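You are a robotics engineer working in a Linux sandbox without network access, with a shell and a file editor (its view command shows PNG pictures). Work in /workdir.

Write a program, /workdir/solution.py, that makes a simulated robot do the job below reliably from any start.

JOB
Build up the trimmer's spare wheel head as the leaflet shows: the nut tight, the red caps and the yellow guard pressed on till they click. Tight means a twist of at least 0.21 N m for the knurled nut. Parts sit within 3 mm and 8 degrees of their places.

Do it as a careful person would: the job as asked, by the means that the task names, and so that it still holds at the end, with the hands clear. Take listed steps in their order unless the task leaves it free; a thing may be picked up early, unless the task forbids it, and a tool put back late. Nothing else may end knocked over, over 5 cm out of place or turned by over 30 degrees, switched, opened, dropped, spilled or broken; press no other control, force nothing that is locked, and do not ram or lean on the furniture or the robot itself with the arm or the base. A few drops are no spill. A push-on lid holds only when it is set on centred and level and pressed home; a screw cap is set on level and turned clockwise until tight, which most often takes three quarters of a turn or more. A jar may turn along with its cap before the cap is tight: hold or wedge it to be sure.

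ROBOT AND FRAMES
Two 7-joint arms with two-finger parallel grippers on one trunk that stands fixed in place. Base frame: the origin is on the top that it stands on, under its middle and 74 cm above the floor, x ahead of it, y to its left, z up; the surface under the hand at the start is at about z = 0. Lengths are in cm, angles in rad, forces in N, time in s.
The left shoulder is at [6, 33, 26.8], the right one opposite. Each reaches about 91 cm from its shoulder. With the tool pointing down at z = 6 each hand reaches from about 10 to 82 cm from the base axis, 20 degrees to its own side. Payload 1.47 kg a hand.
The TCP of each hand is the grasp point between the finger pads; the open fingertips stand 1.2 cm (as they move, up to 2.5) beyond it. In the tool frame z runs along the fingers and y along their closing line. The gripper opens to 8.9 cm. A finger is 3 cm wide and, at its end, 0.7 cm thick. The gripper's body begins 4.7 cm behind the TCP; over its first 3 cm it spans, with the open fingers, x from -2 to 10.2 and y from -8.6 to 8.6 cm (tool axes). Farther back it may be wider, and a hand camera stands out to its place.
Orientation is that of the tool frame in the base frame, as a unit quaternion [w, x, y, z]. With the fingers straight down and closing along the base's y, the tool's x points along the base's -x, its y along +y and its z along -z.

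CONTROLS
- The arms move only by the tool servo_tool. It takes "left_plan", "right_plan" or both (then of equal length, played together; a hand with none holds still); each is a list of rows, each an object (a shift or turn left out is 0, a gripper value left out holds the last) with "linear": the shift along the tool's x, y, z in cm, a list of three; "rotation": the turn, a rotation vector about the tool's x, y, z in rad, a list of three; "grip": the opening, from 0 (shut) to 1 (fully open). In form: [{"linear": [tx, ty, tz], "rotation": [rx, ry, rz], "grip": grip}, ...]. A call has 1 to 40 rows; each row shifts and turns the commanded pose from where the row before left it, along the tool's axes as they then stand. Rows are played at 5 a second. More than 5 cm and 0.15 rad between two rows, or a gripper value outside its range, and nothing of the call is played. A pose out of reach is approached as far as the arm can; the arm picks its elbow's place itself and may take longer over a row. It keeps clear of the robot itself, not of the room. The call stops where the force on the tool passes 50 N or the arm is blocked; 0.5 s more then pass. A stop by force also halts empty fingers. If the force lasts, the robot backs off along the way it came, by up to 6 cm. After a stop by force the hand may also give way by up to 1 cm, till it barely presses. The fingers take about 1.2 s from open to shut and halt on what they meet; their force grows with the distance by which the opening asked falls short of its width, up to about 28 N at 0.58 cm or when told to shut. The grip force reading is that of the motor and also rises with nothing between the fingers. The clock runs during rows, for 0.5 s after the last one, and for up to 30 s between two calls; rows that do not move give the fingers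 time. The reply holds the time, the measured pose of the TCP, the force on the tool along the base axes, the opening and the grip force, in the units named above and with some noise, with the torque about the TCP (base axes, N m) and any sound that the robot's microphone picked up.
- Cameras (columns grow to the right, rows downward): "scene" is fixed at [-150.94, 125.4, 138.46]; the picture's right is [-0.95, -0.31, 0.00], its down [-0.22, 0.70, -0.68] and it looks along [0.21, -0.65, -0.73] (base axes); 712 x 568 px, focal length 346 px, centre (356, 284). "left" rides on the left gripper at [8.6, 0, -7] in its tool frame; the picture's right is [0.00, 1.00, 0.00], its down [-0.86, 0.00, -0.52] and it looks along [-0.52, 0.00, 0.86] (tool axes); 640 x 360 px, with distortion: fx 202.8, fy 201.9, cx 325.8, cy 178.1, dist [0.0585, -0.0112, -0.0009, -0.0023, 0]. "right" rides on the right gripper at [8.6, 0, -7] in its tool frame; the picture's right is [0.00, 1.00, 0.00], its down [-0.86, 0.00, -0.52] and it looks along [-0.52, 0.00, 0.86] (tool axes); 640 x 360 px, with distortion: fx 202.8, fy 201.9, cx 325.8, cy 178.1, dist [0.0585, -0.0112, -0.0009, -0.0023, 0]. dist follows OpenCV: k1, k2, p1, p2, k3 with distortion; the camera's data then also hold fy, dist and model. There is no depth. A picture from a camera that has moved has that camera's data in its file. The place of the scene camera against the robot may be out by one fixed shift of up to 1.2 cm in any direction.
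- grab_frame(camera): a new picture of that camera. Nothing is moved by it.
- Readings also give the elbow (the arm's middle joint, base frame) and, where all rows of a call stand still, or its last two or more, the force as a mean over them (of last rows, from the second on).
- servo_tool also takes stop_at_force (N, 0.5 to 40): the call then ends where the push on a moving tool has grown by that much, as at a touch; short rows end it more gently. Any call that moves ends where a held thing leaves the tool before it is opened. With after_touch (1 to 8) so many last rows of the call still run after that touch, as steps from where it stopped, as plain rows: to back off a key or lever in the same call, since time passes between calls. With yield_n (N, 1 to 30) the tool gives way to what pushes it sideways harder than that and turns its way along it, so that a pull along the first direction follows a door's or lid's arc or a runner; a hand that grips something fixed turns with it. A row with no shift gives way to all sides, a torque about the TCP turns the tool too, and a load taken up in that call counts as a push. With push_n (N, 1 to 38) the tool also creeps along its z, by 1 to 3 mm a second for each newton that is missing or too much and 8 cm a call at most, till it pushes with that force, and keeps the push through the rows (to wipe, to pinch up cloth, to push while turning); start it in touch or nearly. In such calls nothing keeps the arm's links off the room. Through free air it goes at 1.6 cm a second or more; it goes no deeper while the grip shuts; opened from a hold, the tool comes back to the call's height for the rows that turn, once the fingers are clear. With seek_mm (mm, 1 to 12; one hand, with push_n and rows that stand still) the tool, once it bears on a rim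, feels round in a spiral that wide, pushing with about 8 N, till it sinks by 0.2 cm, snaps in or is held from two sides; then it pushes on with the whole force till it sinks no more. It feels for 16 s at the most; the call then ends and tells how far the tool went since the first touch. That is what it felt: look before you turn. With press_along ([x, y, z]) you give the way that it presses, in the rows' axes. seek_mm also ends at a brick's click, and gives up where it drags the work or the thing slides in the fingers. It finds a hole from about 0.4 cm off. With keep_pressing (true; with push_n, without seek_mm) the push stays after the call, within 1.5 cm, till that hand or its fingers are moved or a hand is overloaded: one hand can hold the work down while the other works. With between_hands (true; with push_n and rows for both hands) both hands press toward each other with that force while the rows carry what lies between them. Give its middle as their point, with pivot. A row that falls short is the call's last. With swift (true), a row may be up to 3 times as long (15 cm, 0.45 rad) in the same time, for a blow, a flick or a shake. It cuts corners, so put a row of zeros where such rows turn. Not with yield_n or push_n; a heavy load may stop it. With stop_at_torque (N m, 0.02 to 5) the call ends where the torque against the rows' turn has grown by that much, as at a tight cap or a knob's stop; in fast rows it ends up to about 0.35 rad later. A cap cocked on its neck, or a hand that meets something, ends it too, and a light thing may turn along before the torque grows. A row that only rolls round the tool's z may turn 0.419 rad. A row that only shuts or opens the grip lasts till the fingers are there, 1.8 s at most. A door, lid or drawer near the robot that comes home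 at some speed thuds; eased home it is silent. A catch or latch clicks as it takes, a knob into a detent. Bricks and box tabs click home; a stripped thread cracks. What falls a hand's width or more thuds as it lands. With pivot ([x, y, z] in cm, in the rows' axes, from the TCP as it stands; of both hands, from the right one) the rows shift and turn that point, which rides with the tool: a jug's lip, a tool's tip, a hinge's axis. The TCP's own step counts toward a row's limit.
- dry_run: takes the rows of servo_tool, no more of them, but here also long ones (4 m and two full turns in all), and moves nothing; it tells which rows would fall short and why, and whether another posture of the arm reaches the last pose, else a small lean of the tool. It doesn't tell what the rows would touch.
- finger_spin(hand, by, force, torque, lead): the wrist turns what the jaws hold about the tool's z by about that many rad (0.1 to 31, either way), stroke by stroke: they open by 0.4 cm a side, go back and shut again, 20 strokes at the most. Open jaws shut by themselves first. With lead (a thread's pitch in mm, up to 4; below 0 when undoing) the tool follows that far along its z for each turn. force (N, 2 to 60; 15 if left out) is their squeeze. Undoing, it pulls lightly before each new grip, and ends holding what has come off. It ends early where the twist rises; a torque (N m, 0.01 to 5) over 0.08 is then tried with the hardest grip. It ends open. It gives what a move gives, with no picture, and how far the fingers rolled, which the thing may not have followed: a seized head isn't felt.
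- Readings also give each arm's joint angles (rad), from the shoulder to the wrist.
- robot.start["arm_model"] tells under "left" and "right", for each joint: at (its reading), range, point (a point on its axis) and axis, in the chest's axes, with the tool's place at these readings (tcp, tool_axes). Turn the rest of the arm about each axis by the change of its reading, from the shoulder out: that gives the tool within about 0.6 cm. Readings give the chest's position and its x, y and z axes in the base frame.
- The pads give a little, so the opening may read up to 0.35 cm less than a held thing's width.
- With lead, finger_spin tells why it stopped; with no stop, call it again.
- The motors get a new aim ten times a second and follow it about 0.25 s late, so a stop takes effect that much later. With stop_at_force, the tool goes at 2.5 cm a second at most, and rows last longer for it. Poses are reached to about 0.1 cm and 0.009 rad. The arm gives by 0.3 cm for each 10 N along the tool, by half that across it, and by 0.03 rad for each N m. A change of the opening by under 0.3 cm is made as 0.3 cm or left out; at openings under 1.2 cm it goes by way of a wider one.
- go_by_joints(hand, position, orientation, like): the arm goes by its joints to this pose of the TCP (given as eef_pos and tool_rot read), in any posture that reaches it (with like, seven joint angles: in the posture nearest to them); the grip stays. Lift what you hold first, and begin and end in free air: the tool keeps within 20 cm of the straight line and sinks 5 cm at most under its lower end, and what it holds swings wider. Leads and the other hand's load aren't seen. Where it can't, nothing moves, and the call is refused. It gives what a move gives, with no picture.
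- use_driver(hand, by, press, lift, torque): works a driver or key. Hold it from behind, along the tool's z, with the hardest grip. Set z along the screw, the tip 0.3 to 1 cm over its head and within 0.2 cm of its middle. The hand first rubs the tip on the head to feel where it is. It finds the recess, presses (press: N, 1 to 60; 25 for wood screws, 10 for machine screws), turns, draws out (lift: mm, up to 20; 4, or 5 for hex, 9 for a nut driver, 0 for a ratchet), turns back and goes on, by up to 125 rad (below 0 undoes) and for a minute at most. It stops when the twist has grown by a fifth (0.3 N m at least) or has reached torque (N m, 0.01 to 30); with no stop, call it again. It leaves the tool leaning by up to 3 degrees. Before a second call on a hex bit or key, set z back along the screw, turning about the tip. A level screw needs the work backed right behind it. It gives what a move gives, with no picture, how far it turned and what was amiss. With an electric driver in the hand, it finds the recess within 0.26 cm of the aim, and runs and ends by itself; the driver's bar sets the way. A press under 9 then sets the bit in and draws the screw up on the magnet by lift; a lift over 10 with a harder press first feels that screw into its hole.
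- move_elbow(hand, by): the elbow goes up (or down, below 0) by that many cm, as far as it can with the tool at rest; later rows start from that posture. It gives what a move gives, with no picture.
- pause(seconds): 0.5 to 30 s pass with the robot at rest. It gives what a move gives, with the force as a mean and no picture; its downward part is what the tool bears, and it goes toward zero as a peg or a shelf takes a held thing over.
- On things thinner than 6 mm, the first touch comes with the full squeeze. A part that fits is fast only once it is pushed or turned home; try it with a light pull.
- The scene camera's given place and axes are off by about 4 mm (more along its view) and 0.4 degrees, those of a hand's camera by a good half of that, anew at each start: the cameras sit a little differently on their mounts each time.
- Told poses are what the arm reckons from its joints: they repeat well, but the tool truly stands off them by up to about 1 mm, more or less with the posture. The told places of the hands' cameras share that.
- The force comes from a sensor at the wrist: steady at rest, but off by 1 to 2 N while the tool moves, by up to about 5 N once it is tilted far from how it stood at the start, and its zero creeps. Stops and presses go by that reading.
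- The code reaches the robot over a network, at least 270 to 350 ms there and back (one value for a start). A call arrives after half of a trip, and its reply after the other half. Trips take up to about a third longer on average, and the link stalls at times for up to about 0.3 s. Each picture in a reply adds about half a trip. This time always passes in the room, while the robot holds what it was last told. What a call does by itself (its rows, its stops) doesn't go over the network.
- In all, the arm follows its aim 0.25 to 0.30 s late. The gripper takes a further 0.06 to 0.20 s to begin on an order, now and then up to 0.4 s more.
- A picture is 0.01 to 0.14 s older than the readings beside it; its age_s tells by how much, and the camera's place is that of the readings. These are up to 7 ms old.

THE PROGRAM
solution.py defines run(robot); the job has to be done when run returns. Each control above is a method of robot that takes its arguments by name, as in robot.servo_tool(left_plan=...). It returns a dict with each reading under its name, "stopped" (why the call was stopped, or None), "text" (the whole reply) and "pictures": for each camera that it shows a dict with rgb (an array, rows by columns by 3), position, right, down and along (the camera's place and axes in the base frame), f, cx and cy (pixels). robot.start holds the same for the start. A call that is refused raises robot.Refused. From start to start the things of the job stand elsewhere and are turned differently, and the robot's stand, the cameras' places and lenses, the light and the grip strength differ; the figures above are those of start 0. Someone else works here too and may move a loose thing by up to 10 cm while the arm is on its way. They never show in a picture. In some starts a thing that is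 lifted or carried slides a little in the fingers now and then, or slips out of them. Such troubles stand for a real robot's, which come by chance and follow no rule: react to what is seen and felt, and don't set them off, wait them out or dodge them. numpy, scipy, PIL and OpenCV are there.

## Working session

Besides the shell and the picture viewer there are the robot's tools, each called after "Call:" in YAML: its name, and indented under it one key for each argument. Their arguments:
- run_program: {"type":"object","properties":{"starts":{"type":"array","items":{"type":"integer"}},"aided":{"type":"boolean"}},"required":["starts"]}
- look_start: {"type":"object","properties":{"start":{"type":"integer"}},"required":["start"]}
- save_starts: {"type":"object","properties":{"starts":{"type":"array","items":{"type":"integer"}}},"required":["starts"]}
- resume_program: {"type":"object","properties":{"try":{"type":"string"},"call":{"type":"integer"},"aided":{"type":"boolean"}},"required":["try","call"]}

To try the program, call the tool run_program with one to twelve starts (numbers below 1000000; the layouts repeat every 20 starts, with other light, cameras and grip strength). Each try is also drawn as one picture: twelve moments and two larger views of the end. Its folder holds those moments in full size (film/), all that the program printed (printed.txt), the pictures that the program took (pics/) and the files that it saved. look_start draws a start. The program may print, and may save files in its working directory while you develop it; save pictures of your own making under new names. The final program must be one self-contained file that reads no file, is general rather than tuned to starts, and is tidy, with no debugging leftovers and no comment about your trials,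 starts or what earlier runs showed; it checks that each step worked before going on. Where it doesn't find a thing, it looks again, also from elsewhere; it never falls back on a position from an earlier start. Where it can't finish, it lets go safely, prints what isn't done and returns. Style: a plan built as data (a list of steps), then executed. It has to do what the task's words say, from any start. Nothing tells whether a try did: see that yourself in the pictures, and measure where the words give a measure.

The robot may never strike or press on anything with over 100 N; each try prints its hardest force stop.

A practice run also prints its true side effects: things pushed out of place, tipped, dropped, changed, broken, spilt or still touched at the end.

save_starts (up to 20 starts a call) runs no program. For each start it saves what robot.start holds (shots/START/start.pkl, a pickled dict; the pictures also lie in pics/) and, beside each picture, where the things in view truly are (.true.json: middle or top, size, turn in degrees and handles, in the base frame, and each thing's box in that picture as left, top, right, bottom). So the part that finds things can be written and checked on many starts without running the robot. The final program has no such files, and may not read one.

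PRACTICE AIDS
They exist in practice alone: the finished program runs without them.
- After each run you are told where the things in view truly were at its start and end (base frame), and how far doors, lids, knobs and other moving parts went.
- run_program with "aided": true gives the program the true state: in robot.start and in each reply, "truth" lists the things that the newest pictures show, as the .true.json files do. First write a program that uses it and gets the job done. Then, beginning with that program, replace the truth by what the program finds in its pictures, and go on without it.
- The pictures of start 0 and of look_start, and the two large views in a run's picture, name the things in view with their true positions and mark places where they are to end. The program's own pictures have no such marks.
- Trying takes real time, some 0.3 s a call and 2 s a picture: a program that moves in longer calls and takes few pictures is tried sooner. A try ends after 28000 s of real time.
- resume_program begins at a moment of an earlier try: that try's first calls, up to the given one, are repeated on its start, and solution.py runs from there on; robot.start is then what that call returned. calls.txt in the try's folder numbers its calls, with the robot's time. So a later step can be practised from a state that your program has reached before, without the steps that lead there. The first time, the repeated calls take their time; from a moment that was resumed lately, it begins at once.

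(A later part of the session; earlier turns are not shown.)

View /workdir/runs/013_start3/film.png

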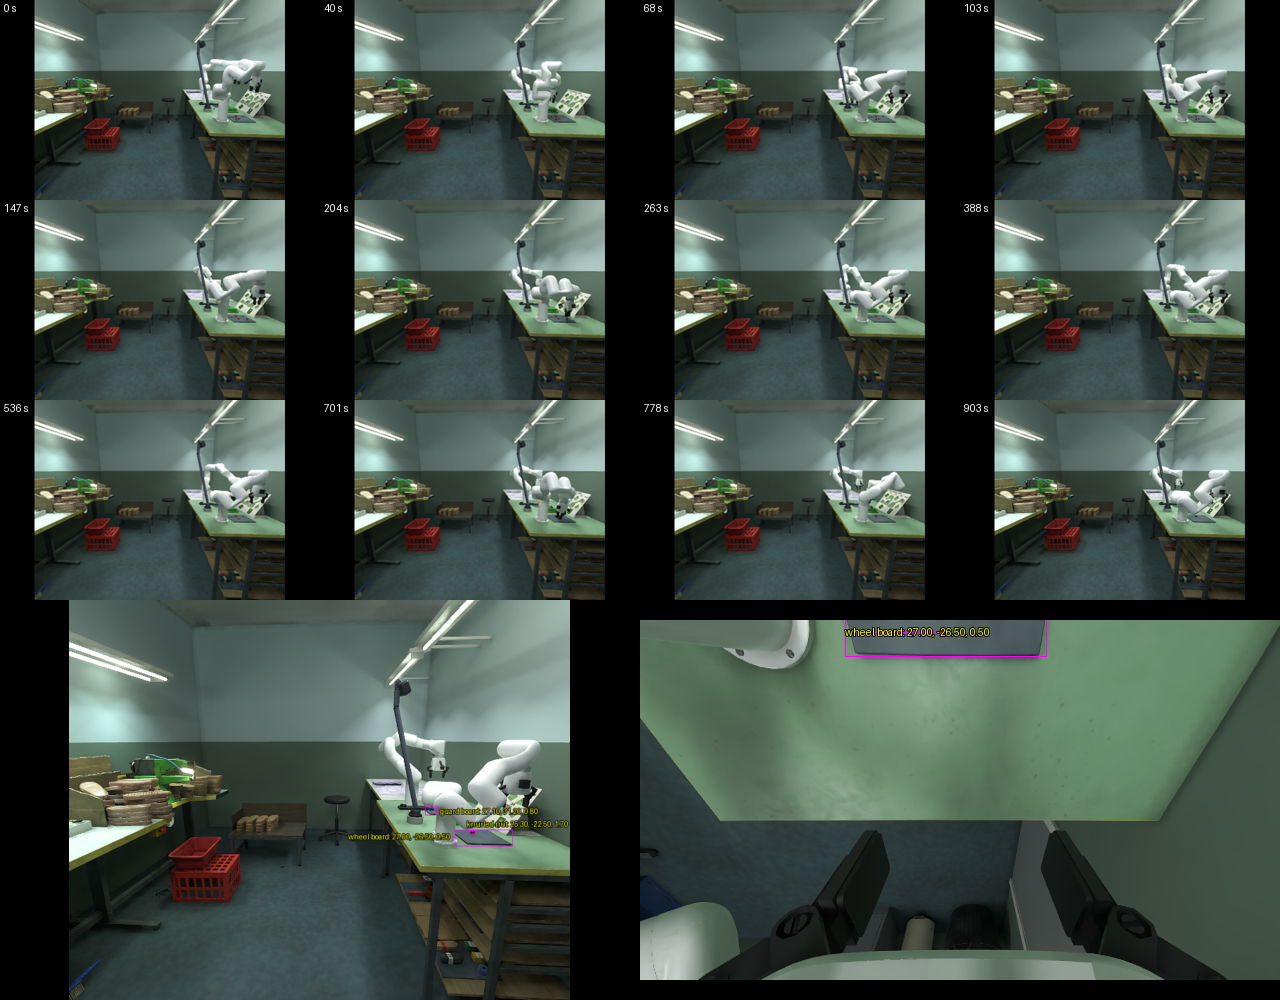

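View /tmp/a.png

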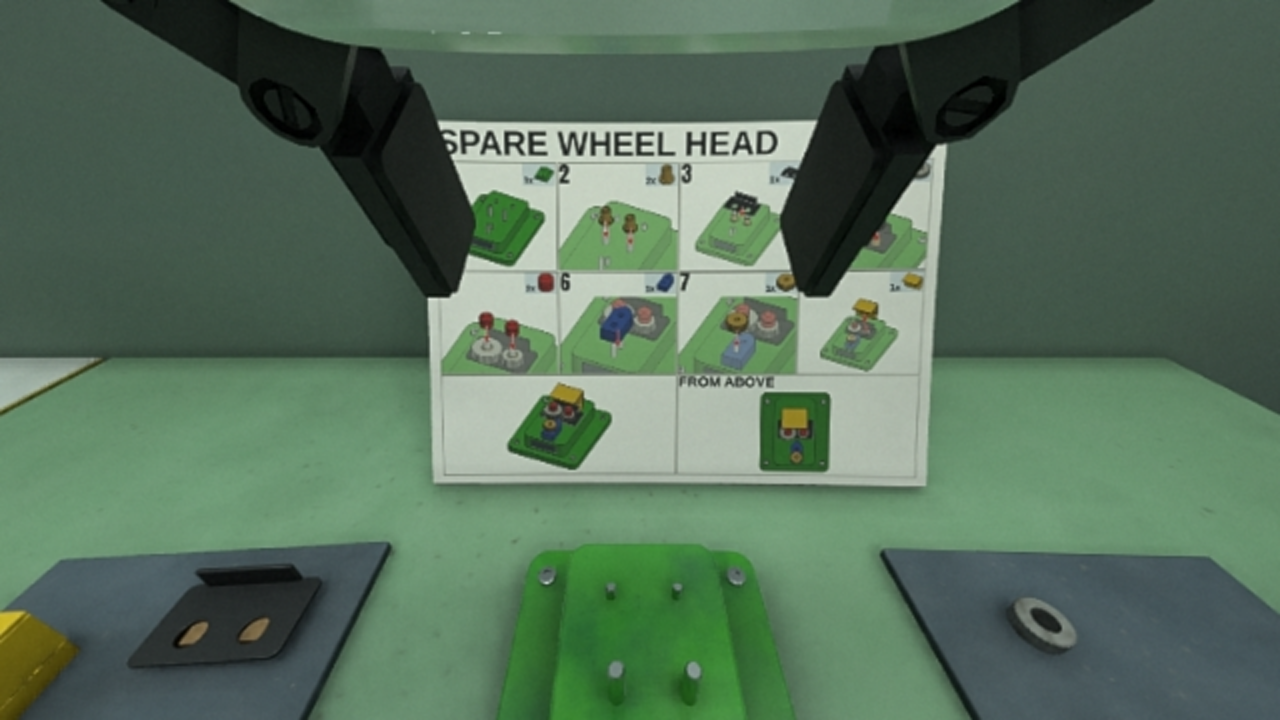

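```bash
cd /workdir; grep -n "done\|> do\|PRINT" runs/013_start3/log.txt | head -30; awk -F'[][ ]+' '$2>=84 && $2<=112' runs/013_start3/log.txt | grep -v "best_reading\|note" | cut -c1-260
```

```text
38:[ 29   55.7] > do [bush on the left spindle]
212:[107  189.7] PRINT done: bush on the left spindle
213:[107  189.7] > do [bush on the right spindle]
278:[134  241.6] PRINT done: bush on the right spindle
279:[134  241.6] > do [dust shield over the bush]
681:[315  557.5] PRINT done: dust shield over the bushes, lip at the back
682:[315  557.5] > do [feed wheel on the left bu]
772:[361  635.1] PRINT done: feed wheel on the left bush
773:[361  635.1] > do [pinch wheel on the right ]
827:[387  685.5] PRINT done: pinch wheel on the right bush
828:[387  685.5] > do [red cap pressed on the le]
983:[452  788.8] PRINT done: red cap pressed on the left spindle
984:[452  788.8] > do [red cap pressed on the ri]
1224:[519  897.8] PRINT stopped: the spindle cap could not be taken
1225:[519  897.8] PRINT not done: red cap pressed on the right spindle; edge guide on stud and dowel, point to the wheels; knurled nut tight on the stud; yellow guard pressed on the rear pins
[ 84  151.1]    look
[ 84  151.1] < inspect [<flanged bush [27.823 47.921 -0.01 ] y-6.7 t0.1 s0.76> [v82 v84]] cpu0.9 
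[ 84  151.1] > plan_grasp [left <flanged bush [27.823 47.921 -0.01 ] y-6.7 t0.1 s0.76>]
[ 85  151.1] < plan_grasp G(T([27.83 47.92  3.21] y98.3 l[ 0.1 -0. ]) gap2.9 sdNone c0.4) cpu0.0 
[ 85  151.1] > close_on [left <flanged bush [27.823 47.921 -0.01 ] y-6.7 t0.1 s0.76> G(T([27.83 47.92  3.21] y98.3 l[ 0.1 -0. ]) gap2.9 sdNone c0.4) [v82 v84]]
[ 86  154.3]    l servo 1  T([27.81 47.89  8.15] y98.4 l[ 0.3 -0.2]) F [-0.3, 0.1, -0.2] gap 2.88 j7 -1.583 
[ 87  155.3]    l servo 1  T([27.85 47.94  6.27] y98.4 l[-0.1 -0.2]) F [0.1, 0.1, -0.4] gap 2.88 j7 -1.587 
[ 88  157.8]    l servo 8 {'stop_at_force': 4} T([27.85 47.97  3.21] y98.4 l[-0.1  0.2]) F [-0.1, 0.2, 0.1] gap 2.88 j7 -1.627 
[ 89  157.8]    look
[ 89  157.8]      refit close_on <flanged bush [27.816 47.965 -0.024] y-6.7 t0.1 s0.76> d [-0.007  0.044 -0.014] [-0.  0.  0.] sup0.64 fill [np.float64(0.94)]
[ 89  157.8]      refit close_on <flanged bush [27.822 47.932 -0.006] y-6.7 t0.1 s0.76> d [-0.001  0.011  0.004] [ 0.  0. -0.] sup0.64 fill [np.float64(0.93), np.float64(0.98), np.float64(0.94)]
[ 90  160.1]    l servo 1  T([27.84 47.97  3.22] y98.4 l[-0.1  0.2]) F [-0.2, 0.1, 0.0] gap 1.32 j7 -1.625 
[ 91  162.0]    l servo 4  T([27.89 47.98  4.67] y98.4 l[-0.2  0.3]) F [0.0, 0.1, -0.5] gap 1.32 j7 -1.609 
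[ 91  162.0] < close_on True cpu0.1 
[ 91  162.0] > set_on [left bush on the left spindle]
[ 91  162.0] > plan_placing [left bush on the left spindle]
[ 91  162.0] < plan_placing [P([0.    1.455 4.6  ] y14.9 t0.0) 0.000 0.400] cpu0.1 
[ 92  164.6]    l servo 4  T([27.86 48.   15.06] y98.4 l[-0.1  0.2]) F [-0.1, 0.0, -0.4] gap 1.32 j7 -1.604 
[ 93  168.7]    l servo 15  T([27.95  3.43 14.99] y119.7 l[0.3 0.3]) F [0.0, 0.1, -0.2] gap 1.32 j7 -0.211 
[ 94  170.0]    l servo 1  T([28.07  3.63 13.01] y120.3 l[-0.1  0.5]) F [0.0, 0.4, -0.1] gap 1.32 j7 -0.192 
[ 95  171.3]    l servo 2  T([28.14  3.46 11.34] y119.9 l[-0.1  0.5]) F [0.1, 0.0, -0.2] gap 1.32 j7 -0.185 
[ 95  171.3] > check_hold [left]
[ 96  171.3]    look
[ 96  171.3]      refit check_hold <flanged bush [28.098  3.503  8.116] y14.8 t0.6 s1.00> d [-0.105  0.023 -0.002] [ 0.2 -0.7  0. ] sup0.45 fill [np.float64(0.44)]
[ 96  171.3]      refit check_hold <head casting [27.911  1.993 -0.008] y-0.0 t0.0 s1.00> d [-0.206 -0.011 -0.008] [ 0.  -0.  -0.1] sup0.64 fill [np.float64(0.74)]
[ 96  171.3] < check_hold True cpu0.1 
[ 97  173.0]    l servo 1  T([27.93  3.41 11.07] y119.9 l[0.2 0.9]) F [-0.3, 0.1, -0.2] gap 1.32 j7 -0.188 
[ 98  174.2]    l servo 1  T([27.93  3.39 10.97] y119.9 l[0.2 0.8]) F [0.0, 0.1, -0.1] gap 1.32 j7 -0.188 
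[ 99  175.3]    l servo 1  T([27.92  3.5  11.08] y120.5 l[0.2 0.9]) F [0.0, 0.1, -0.4] gap 1.32 j7 -0.182 
[100  176.4]    l servo 1  T([28.06  3.42 10.97] y119.9 l[0.2 0.8]) F [0.0, 0.0, -0.4] gap 1.32 j7 -0.19 
[101  177.5]    l servo 1  T([27.91  3.41 11.07] y119.9 l[0.2 0.8]) F [-0.1, -0.1, -0.3] gap 1.32 j7 -0.188 
[102  180.0]    l servo 35 {'stop_at_force': 4} T([27.91  3.44 10.45] y120.0 l[0.  1.3]) F [0.4, 0.7, -0.1] gap 1.32 j7 -0.183 ["stopped in row 8 (left hand): the force on the tool changed by as much as was asked; the commanded pose now lies on the row's line,
[103  183.6]    l servo 3 {'push_n': 10, 'seek_mm': 4} T([27.96  3.49  7.77] y120.0 l[-0.   1.2]) F [-0.3, 0.1, 0.2] gap 1.32 j7 -0.157 ['the left tool went since the first touch: [0.0, 0.02, -2.61]', 'stopped in row 3 (left hand): it sank and bears again, or 
[104  185.1]    l servo 1  T([27.97  3.49  7.77] y120.0 l[-0.   1.2]) F [-0.2, 0.0, 0.0] gap 2.13 j7 -0.157 
[104  185.1] < set_on True cpu0.2 
[104  185.1] > check_seat [left bush on the left spindle]
[105  187.2]    l servo 6  T([27.96  3.47 13.5 ] y120.0 l[0.  1.3]) F [-0.2, 0.0, -0.1] gap 2.13 j7 -0.204 
[106  189.7]    l servo 1  T([27.97  3.47 13.49] y120.0 l[-0.   1.2]) F [-0.2, 0.0, -0.3] gap 8.85 j7 -0.204 
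[107  189.7]    look
[107  189.7]      refit check_seat <flanged bush [27.901  3.443  4.56 ] y-0.0 t0.9 s1.00> d [-0.01  -0.002 -0.034] [0.8 0.4 0. ] sup0.66 fill [np.float64(0.58)]
[107  189.7] < check_seat True cpu0.1 
[107  189.7] < do None cpu5.4 
[107  189.7] PRINT done: bush on the left spindle
[107  189.7] > do [bush on the right spindle]
[107  189.7] > choose [<flanged bush [ 31.983 -32.053   0.9  ] y-12.6 t0.0 s1.00>]
[107  189.7] > plan_grasp [right <flanged bush [ 31.983 -32.053   0.9  ] y-12.6 t0.0 s1.00>]
[108  189.7] < plan_grasp G(T([ 31.98 -32.05   4.12] y-57.6 l[0. 0.]) gap2.9 sdNone c0.4) cpu0.0 
[108  189.7] < choose [right <flanged bush [ 31.983 -32.053   0.9  ] y-12.6 t0.0 s1.00> G(T([ 31.98 -32.05   4.12] y-57.6 l[0. 0.]) gap2.9 sdNone c0.4)] cpu0.0 
[108  189.7] > inspect [right <flanged bush [ 31.983 -32.053   0.9  ] y-12.6 t0.0 s1.00> T([ 31.98 -32.05  10.12] y-57.6 l[0. 0.])]
[109  193.9]    l servo 11  T([28.94 48.09 23.97] y90.2 l[-0.1  0.4]) F [-0.2, -0.2, -0.2] gap 8.85 j7 -1.676 
[110  196.0]    r servo 6  T([ 31.99 -32.03  10.02] y-127.7 l[ 0.1 -0.4]) F [0.5, 0.1, 0.0] gap 8.88 j7 -0.18 
[111  196.0]    look
[112  199.7]    r servo 10  T([ 31.95 -32.07  10.16] y-57.2 l[0.3 0.2]) F [0.5, -0.1, -0.2] gap 8.88 j7 -1.302 
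```

```bash
cd /workdir; awk -F'[][ ]+' '$2>=436 && $2<=452' runs/013_start3/log.txt | grep -v "best_reading\|note" | cut -c1-330; echo; awk -F'[][ ]+' '$2>=144 && $2<=163' runs/013_start3/log.txt | grep -v "best_reading\|note" | cut -c1-260
```

```text
[436  763.8]    r servo 1  T([28.02  3.27 10.76] y-119.6 l[0.5 0.8]) F [0.6, 0.5, -0.3] gap 1.68 j7 0.744 
[437  764.9]    r servo 1  T([27.89  3.37 10.85] y-119.6 l[0.5 0.8]) F [0.5, 0.5, -0.3] gap 1.68 j7 0.745 
[438  766.0]    r servo 1  T([28.05  3.3  10.72] y-120.4 l[-0.1  0.7]) F [0.4, 0.7, -0.2] gap 1.68 j7 0.749 
[439  769.3]    r servo 13 {'stop_at_force': 4} T([27.99  3.36  9.77] y-119.9 l[0.4 0.9]) F [0.1, 1.0, 0.5] gap 1.68 j7 0.761 ["stopped in row 13 (right hand): the force on the tool changed by as much as was asked; the commanded pose now lies on the row's line, as far along as the tool got"]
[440  770.8]    r servo 1  T([28.01  3.34  9.74] y-119.9 l[0.4 0.9]) F [0.6, 0.3, 0.1] gap 2.49 j7 0.759 
[440  770.8] < set_on True cpu0.2 
[440  770.8] > press_home [right red cap pressed on the le]
[441  772.3]    r servo 3  T([28.05  3.25 12.24] y-119.9 l[0.4 0.9]) F [0.6, 0.4, -0.2] gap 2.49 j7 0.735 
[442  773.8]    r servo 1  T([28.05  3.25 12.23] y-119.9 l[0.4 0.9]) F [0.5, 0.5, -0.4] gap 0.0 j7 0.735 
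[443  774.9]    r servo 1  T([28.06  3.49 11.83] y-119.8 l[-0.2 -0. ]) F [0.6, 0.2, -0.2] gap 0.0 j7 0.728 
[444  776.0]    r servo 1  T([28.18  3.41 11.83] y-119.8 l[-0.2 -0. ]) F [0.5, 0.6, -0.1] gap 0.0 j7 0.724 
[445  777.2]    r servo 1  T([28.06  3.4  11.94] y-119.9 l[0.3 0.3]) F [0.6, 0.3, -0.2] gap 0.0 j7 0.731 
[446  778.3]    r servo 1  T([28.16  3.41 11.83] y-119.9 l[-0.2 -0. ]) F [0.3, 0.5, -0.1] gap 0.0 j7 0.724 
[447  781.8]    r servo 17 {'stop_at_force': 4} T([28.1   3.46 10.74] y-119.8 l[-0.2  0.1]) F [0.7, 0.4, 0.6] gap 0.0 j7 0.733 ["stopped in row 14 (right hand): the force on the tool changed by as much as was asked; the commanded pose now lies on the row's line, as far along as the tool got"]
[448  783.7]    r servo 5 {'push_n': 20} T([28.12  3.49 10.6 ] y-119.7 l[ 0.1 -0.3]) F [-1.5, -6.0, 19.8] gap 0.0 j7 0.731 ['heard: snap']
[448  783.7] < press_home True cpu0.0 
[448  783.7] > check_seat [right red cap pressed on the le]
[449  785.2]    r servo 3  T([28.13  3.4  12.65] y-119.9 l[ 0.1 -0.3]) F [0.4, 0.3, -0.2] gap 0.0 j7 0.712 
[450  786.3]    r servo 1  T([28.11  3.47 13.51] y-119.8 l[ 0.1 -0.3]) F [0.4, 0.5, -0.5] gap 0.0 j7 0.705 
[451  788.8]    r servo 1  T([28.11  3.47 13.48] y-119.8 l[ 0.1 -0.3]) F [0.5, 0.5, -0.2] gap 8.88 j7 0.705 
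[452  788.8]    look
[452  788.8]      refit check_seat <spindle cap [28.102  3.419  6.562] y0.1 t0.5 s1.00> d [-0.01  -0.001 -0.036] [-0.3 -0.3  0. ] sup0.81 fill [np.float64(0.96)]
[452  788.8] < check_seat True cpu0.1 
[452  788.8] < do None cpu3.0 
[452  788.8] PRINT done: red cap pressed on the left spindle
[452  788.8] > do [red cap pressed on the ri]
[452  788.8] > choose [<spindle cap [23.667 34.709  0.941] y14.4 t0.1 s0.48>]
[452  788.8] > plan_grasp [left <spindle cap [23.667 34.709  0.941] y14.4 t0.1 s0.48>]

[144  259.6]    l servo 8 {'stop_at_force': 4} T([34.98 26.87  4.95] y92.1 l[-0.2  0. ]) F [0.2, 0.0, 0.0] gap 1.89 j7 -1.143 
[145  259.6]    look
[145  259.6]      refit close_on <dust shield [32.842 26.842  1.653] y2.1 t0.5 s0.58> d [-0.003  0.028 -0.038] [ 0.   0.  -0.2] sup0.59 fill [np.float64(0.87)]
[145  259.6]      refit close_on <dust shield [32.847 26.823  1.68 ] y2.2 t0.6 s0.58> d [ 0.002  0.01  -0.012] [-0.  -0.1 -0.1] sup0.57 fill [np.float64(0.78), np.float64(0.89), np.float64(0.87)]
[146  261.9]    l servo 1  T([35.   26.85  4.99] y92.3 l[-0.8  0. ]) F [0.4, -0.2, 0.4] gap 0.27 j7 -1.133 
[147  263.4]    l servo 3  T([34.96 26.87  6.51] y92.3 l[-0.6  0.1]) F [0.2, 0.0, -1.0] gap 0.27 j7 -1.121 
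[147  263.4] < close_on True cpu0.1 
[147  263.4] > set_on [left dust shield over the bush]
[147  263.4] > plan_placing [left dust shield over the bush]
[147  263.4] < plan_placing [P([ 0.88  -0.272  4.9  ] y0.0 t0.0) 0.000 0.400] cpu0.0 
[148  266.3]    l servo 9  T([31.15  1.57 13.  ] y90.2 l[0.1 0.2]) F [-0.1, 0.2, -1.2] gap 0.27 j7 -0.667 
[149  267.6]    l servo 2  T([31.12  1.83 11.39] y90.3 l[-0.3  0. ]) F [-0.1, 0.0, -1.0] gap 0.27 j7 -0.661 
[149  267.6] > check_hold [left]
[150  267.6]    look
[150  267.6]      refit check_hold <dust shield [28.946  1.86   8.095] y0.1 t0.8 s1.00> d [ 0.013  0.067 -0.005] [0.5 0.1 0.2] sup0.59 fill [np.float64(0.77)]
[150  267.6]      refit check_hold <head casting [27.912  2.034 -0.002] y-0.0 t0.0 s1.00> d [-0.2    0.036 -0.021] [-0.  -0.  -0.1] sup0.58 fill [np.float64(0.68)]
[150  267.6] < check_hold True cpu0.1 
[151  269.3]    l servo 1  T([31.04  1.73 11.05] y89.8 l[ 0.7 -0.4]) F [0.0, -0.2, -0.8] gap 0.27 j7 -0.682 
[152  270.4]    l servo 1  T([30.96  1.7  11.08] y90.3 l[0.7 0.2]) F [0.0, -0.3, -1.0] gap 0.27 j7 -0.679 
[153  271.5]    l servo 1  T([30.97  1.73 11.05] y90.2 l[0.1 0.1]) F [0.1, 0.1, -1.0] gap 0.27 j7 -0.668 
[154  272.5]    l servo 1  T([30.97  1.65 11.1 ] y90.2 l[ 0.7 -0.4]) F [0.1, 0.0, -0.9] gap 0.27 j7 -0.67 
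[155  273.7]    l servo 1  T([31.05  1.76 11.09] y90.3 l[0.1 0.2]) F [-0.1, 0.0, -0.8] gap 0.27 j7 -0.668 
[156  277.7]    l servo 31 {'stop_at_force': 4} T([31.09  1.77  9.84] y90.3 l[0.2 0.1]) F [0.0, -0.1, 0.1] gap 0.33 j7 -0.679 ["stopped in row 16 (left hand): the force on the tool changed by as much as was asked; the commanded pose now lies on the row's line,
[157  282.7]    l servo 3 {'push_n': 10, 'seek_mm': 4} T([31.19  1.74  8.13] y89.3 l[ 4.7 -0.5]) F [-0.9, 0.1, 2.1] gap 0.33 j7 -0.787 ['the left tool went since the first touch: [0.08, -0.01, -1.62]', 'stopped in row 3 (left hand): it sank and bears again, or
[158  283.9]    l servo 1  T([31.2   1.73  8.06] y89.3 l[ 4.7 -0.5]) F [0.1, 0.1, -0.2] gap 1.08 j7 -0.789 
[158  283.9] < set_on True cpu0.2 
[158  283.9] > check_seat [left dust shield over the bush]
[159  286.1]    l servo 6  T([31.23  1.76 13.47] y89.3 l[ 4.7 -0.5]) F [-0.1, 0.1, -0.2] gap 1.08 j7 -0.759 
[160  288.2]    l servo 1  T([31.24  1.75 13.47] y89.3 l[ 4.7 -0.5]) F [-0.3, 0.1, -0.2] gap 8.88 j7 -0.761 
[161  288.2]    look
[161  288.2]      refit check_seat <dust shield [28.712  1.74   5.247] y-0.2 t2.4 s1.00> d [-0.075 -0.022  0.349] [ 1.1  2.1 -0.2] sup0.59 fill [np.float64(0.76)]
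[161  288.2] < check_seat False cpu0.6 
[161  288.2] > choose [<dust shield [28.671  1.892  5.126] y-0.4 t3.4 s0.47>]
[161  288.2] > plan_grasp [left <dust shield [28.671  1.892  5.126] y-0.4 t3.4 s0.47>]
[162  288.2] < plan_grasp G(T([30.99  1.9   8.27] y89.6 l[3.4 0.4]) gap1.1 sdNone c1.3) cpu0.1 
[162  288.2] < choose [left <dust shield [28.671  1.892  5.126] y-0.4 t3.4 s0.47> G(T([30.99  1.9   8.27] y89.6 l[3.4 0.4]) gap1.1 sdNone c1.3)] cpu0.1 
[162  288.2] > inspect [left <dust shield [28.671  1.892  5.126] y-0.4 t3.4 s0.47> T([31.34  1.94 14.26] y89.6 l[3.4 0.4])]
[163  292.8]    l servo 11  T([31.22  1.95 14.3 ] y19.7 l[1.  3.2]) F [0.0, -0.2, -0.3] gap 8.88 j7 -1.96 
```

```bash
cd /workdir; ls runs/010_start0 runs/011_start21; grep -n -i "spin\|torque\|twist" runs/010_start0/printed.txt runs/011_start21/printed.txt runs/007_start0/printed.txt 2>/dev/null | cut -c1-420 | head -20
```

```text
runs/010_start0:
calls.txt
film
film.png
pics
printed.txt
solution.py

runs/011_start21:
calls.txt
film
film.png
pics
printed.txt
solution.py
```

```bash
cd /workdir; grep -l -i "finger_spin" runs/*/calls.txt; for f in $(grep -l -i "finger_spin" runs/*/calls.txt); do d=$(dirname $f); grep -i "finger_spin" $f | cut -c1-300; grep -i -h "rolled\|twist" $d/*.txt | cut -c1-500 | head; done; cat runs/013_start3/printed.txt | tail -20 | cut -c1-400
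```

```text
runs/006_start0/calls.txt
131 366.9 s finger_spin
133 430.2 s finger_spin
135 476.3 s finger_spin
137 489.4 s finger_spin
139 513.7 s finger_spin
spin           t=366.9 p=[27.09  6.31  9.82] dr=[ -0.3  -3.  112.2] F=[-0.2, 0.1, 0.3] M=[-0.01, -0.04, 0.0] gap=4.29 gf=0.1 ['fingers rolled: 20.001', 'strokes: 7']
spin           t=430.2 p=[27.06  6.29  9.52] dr=[ 0.  -3.3 91.8] F=[-0.3, 0.4, 0.5] M=[-0.06, -0.06, 0.0] gap=4.15 gf=0.1 ['fingers rolled: 16.057', 'strokes: 6']
spin           t=476.3 p=[27.09  6.32  9.33] dr=[  2.7   0.8 -92.8] F=[-0.4, 0.3, 0.3] M=[-0.06, -0.06, 0.0] gap=4.15 gf=0.0 ['fingers rolled: 6.318', 'strokes: 5', 'stopped: the twist at the wrist rose to the torque asked for']
spin           t=489.4 p=[27.11  6.34  9.3 ] dr=[  2.4   1.2 -94.7] F=[-0.2, 0.4, 0.4] M=[-0.08, -0.05, 0.01] gap=4.15 gf=0.0 ['fingers rolled: 0.0', 'strokes: 2', 'stopped: the twist at the wrist rose to the torque asked for']
spin           t=513.7 p=[27.02  6.28  9.27] dr=[   2.4    2.4 -157.7] F=[-0.3, 0.5, 0.2] M=[-0.08, -0.06, -0.02] gap=4.15 gf=0.2 ['fingers rolled: 1.03', 'strokes: 4', 'stopped: the twist at the wrist rose to the torque asked for']
519 stopped: the spindle cap could not be taken
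519 not done: red cap pressed on the right spindle; edge guide on stud and dowel, point to the wheels; knurled nut tight on the stud; yellow guard pressed on the rear pins
end at call 520 time 902.9 cpu 39
```

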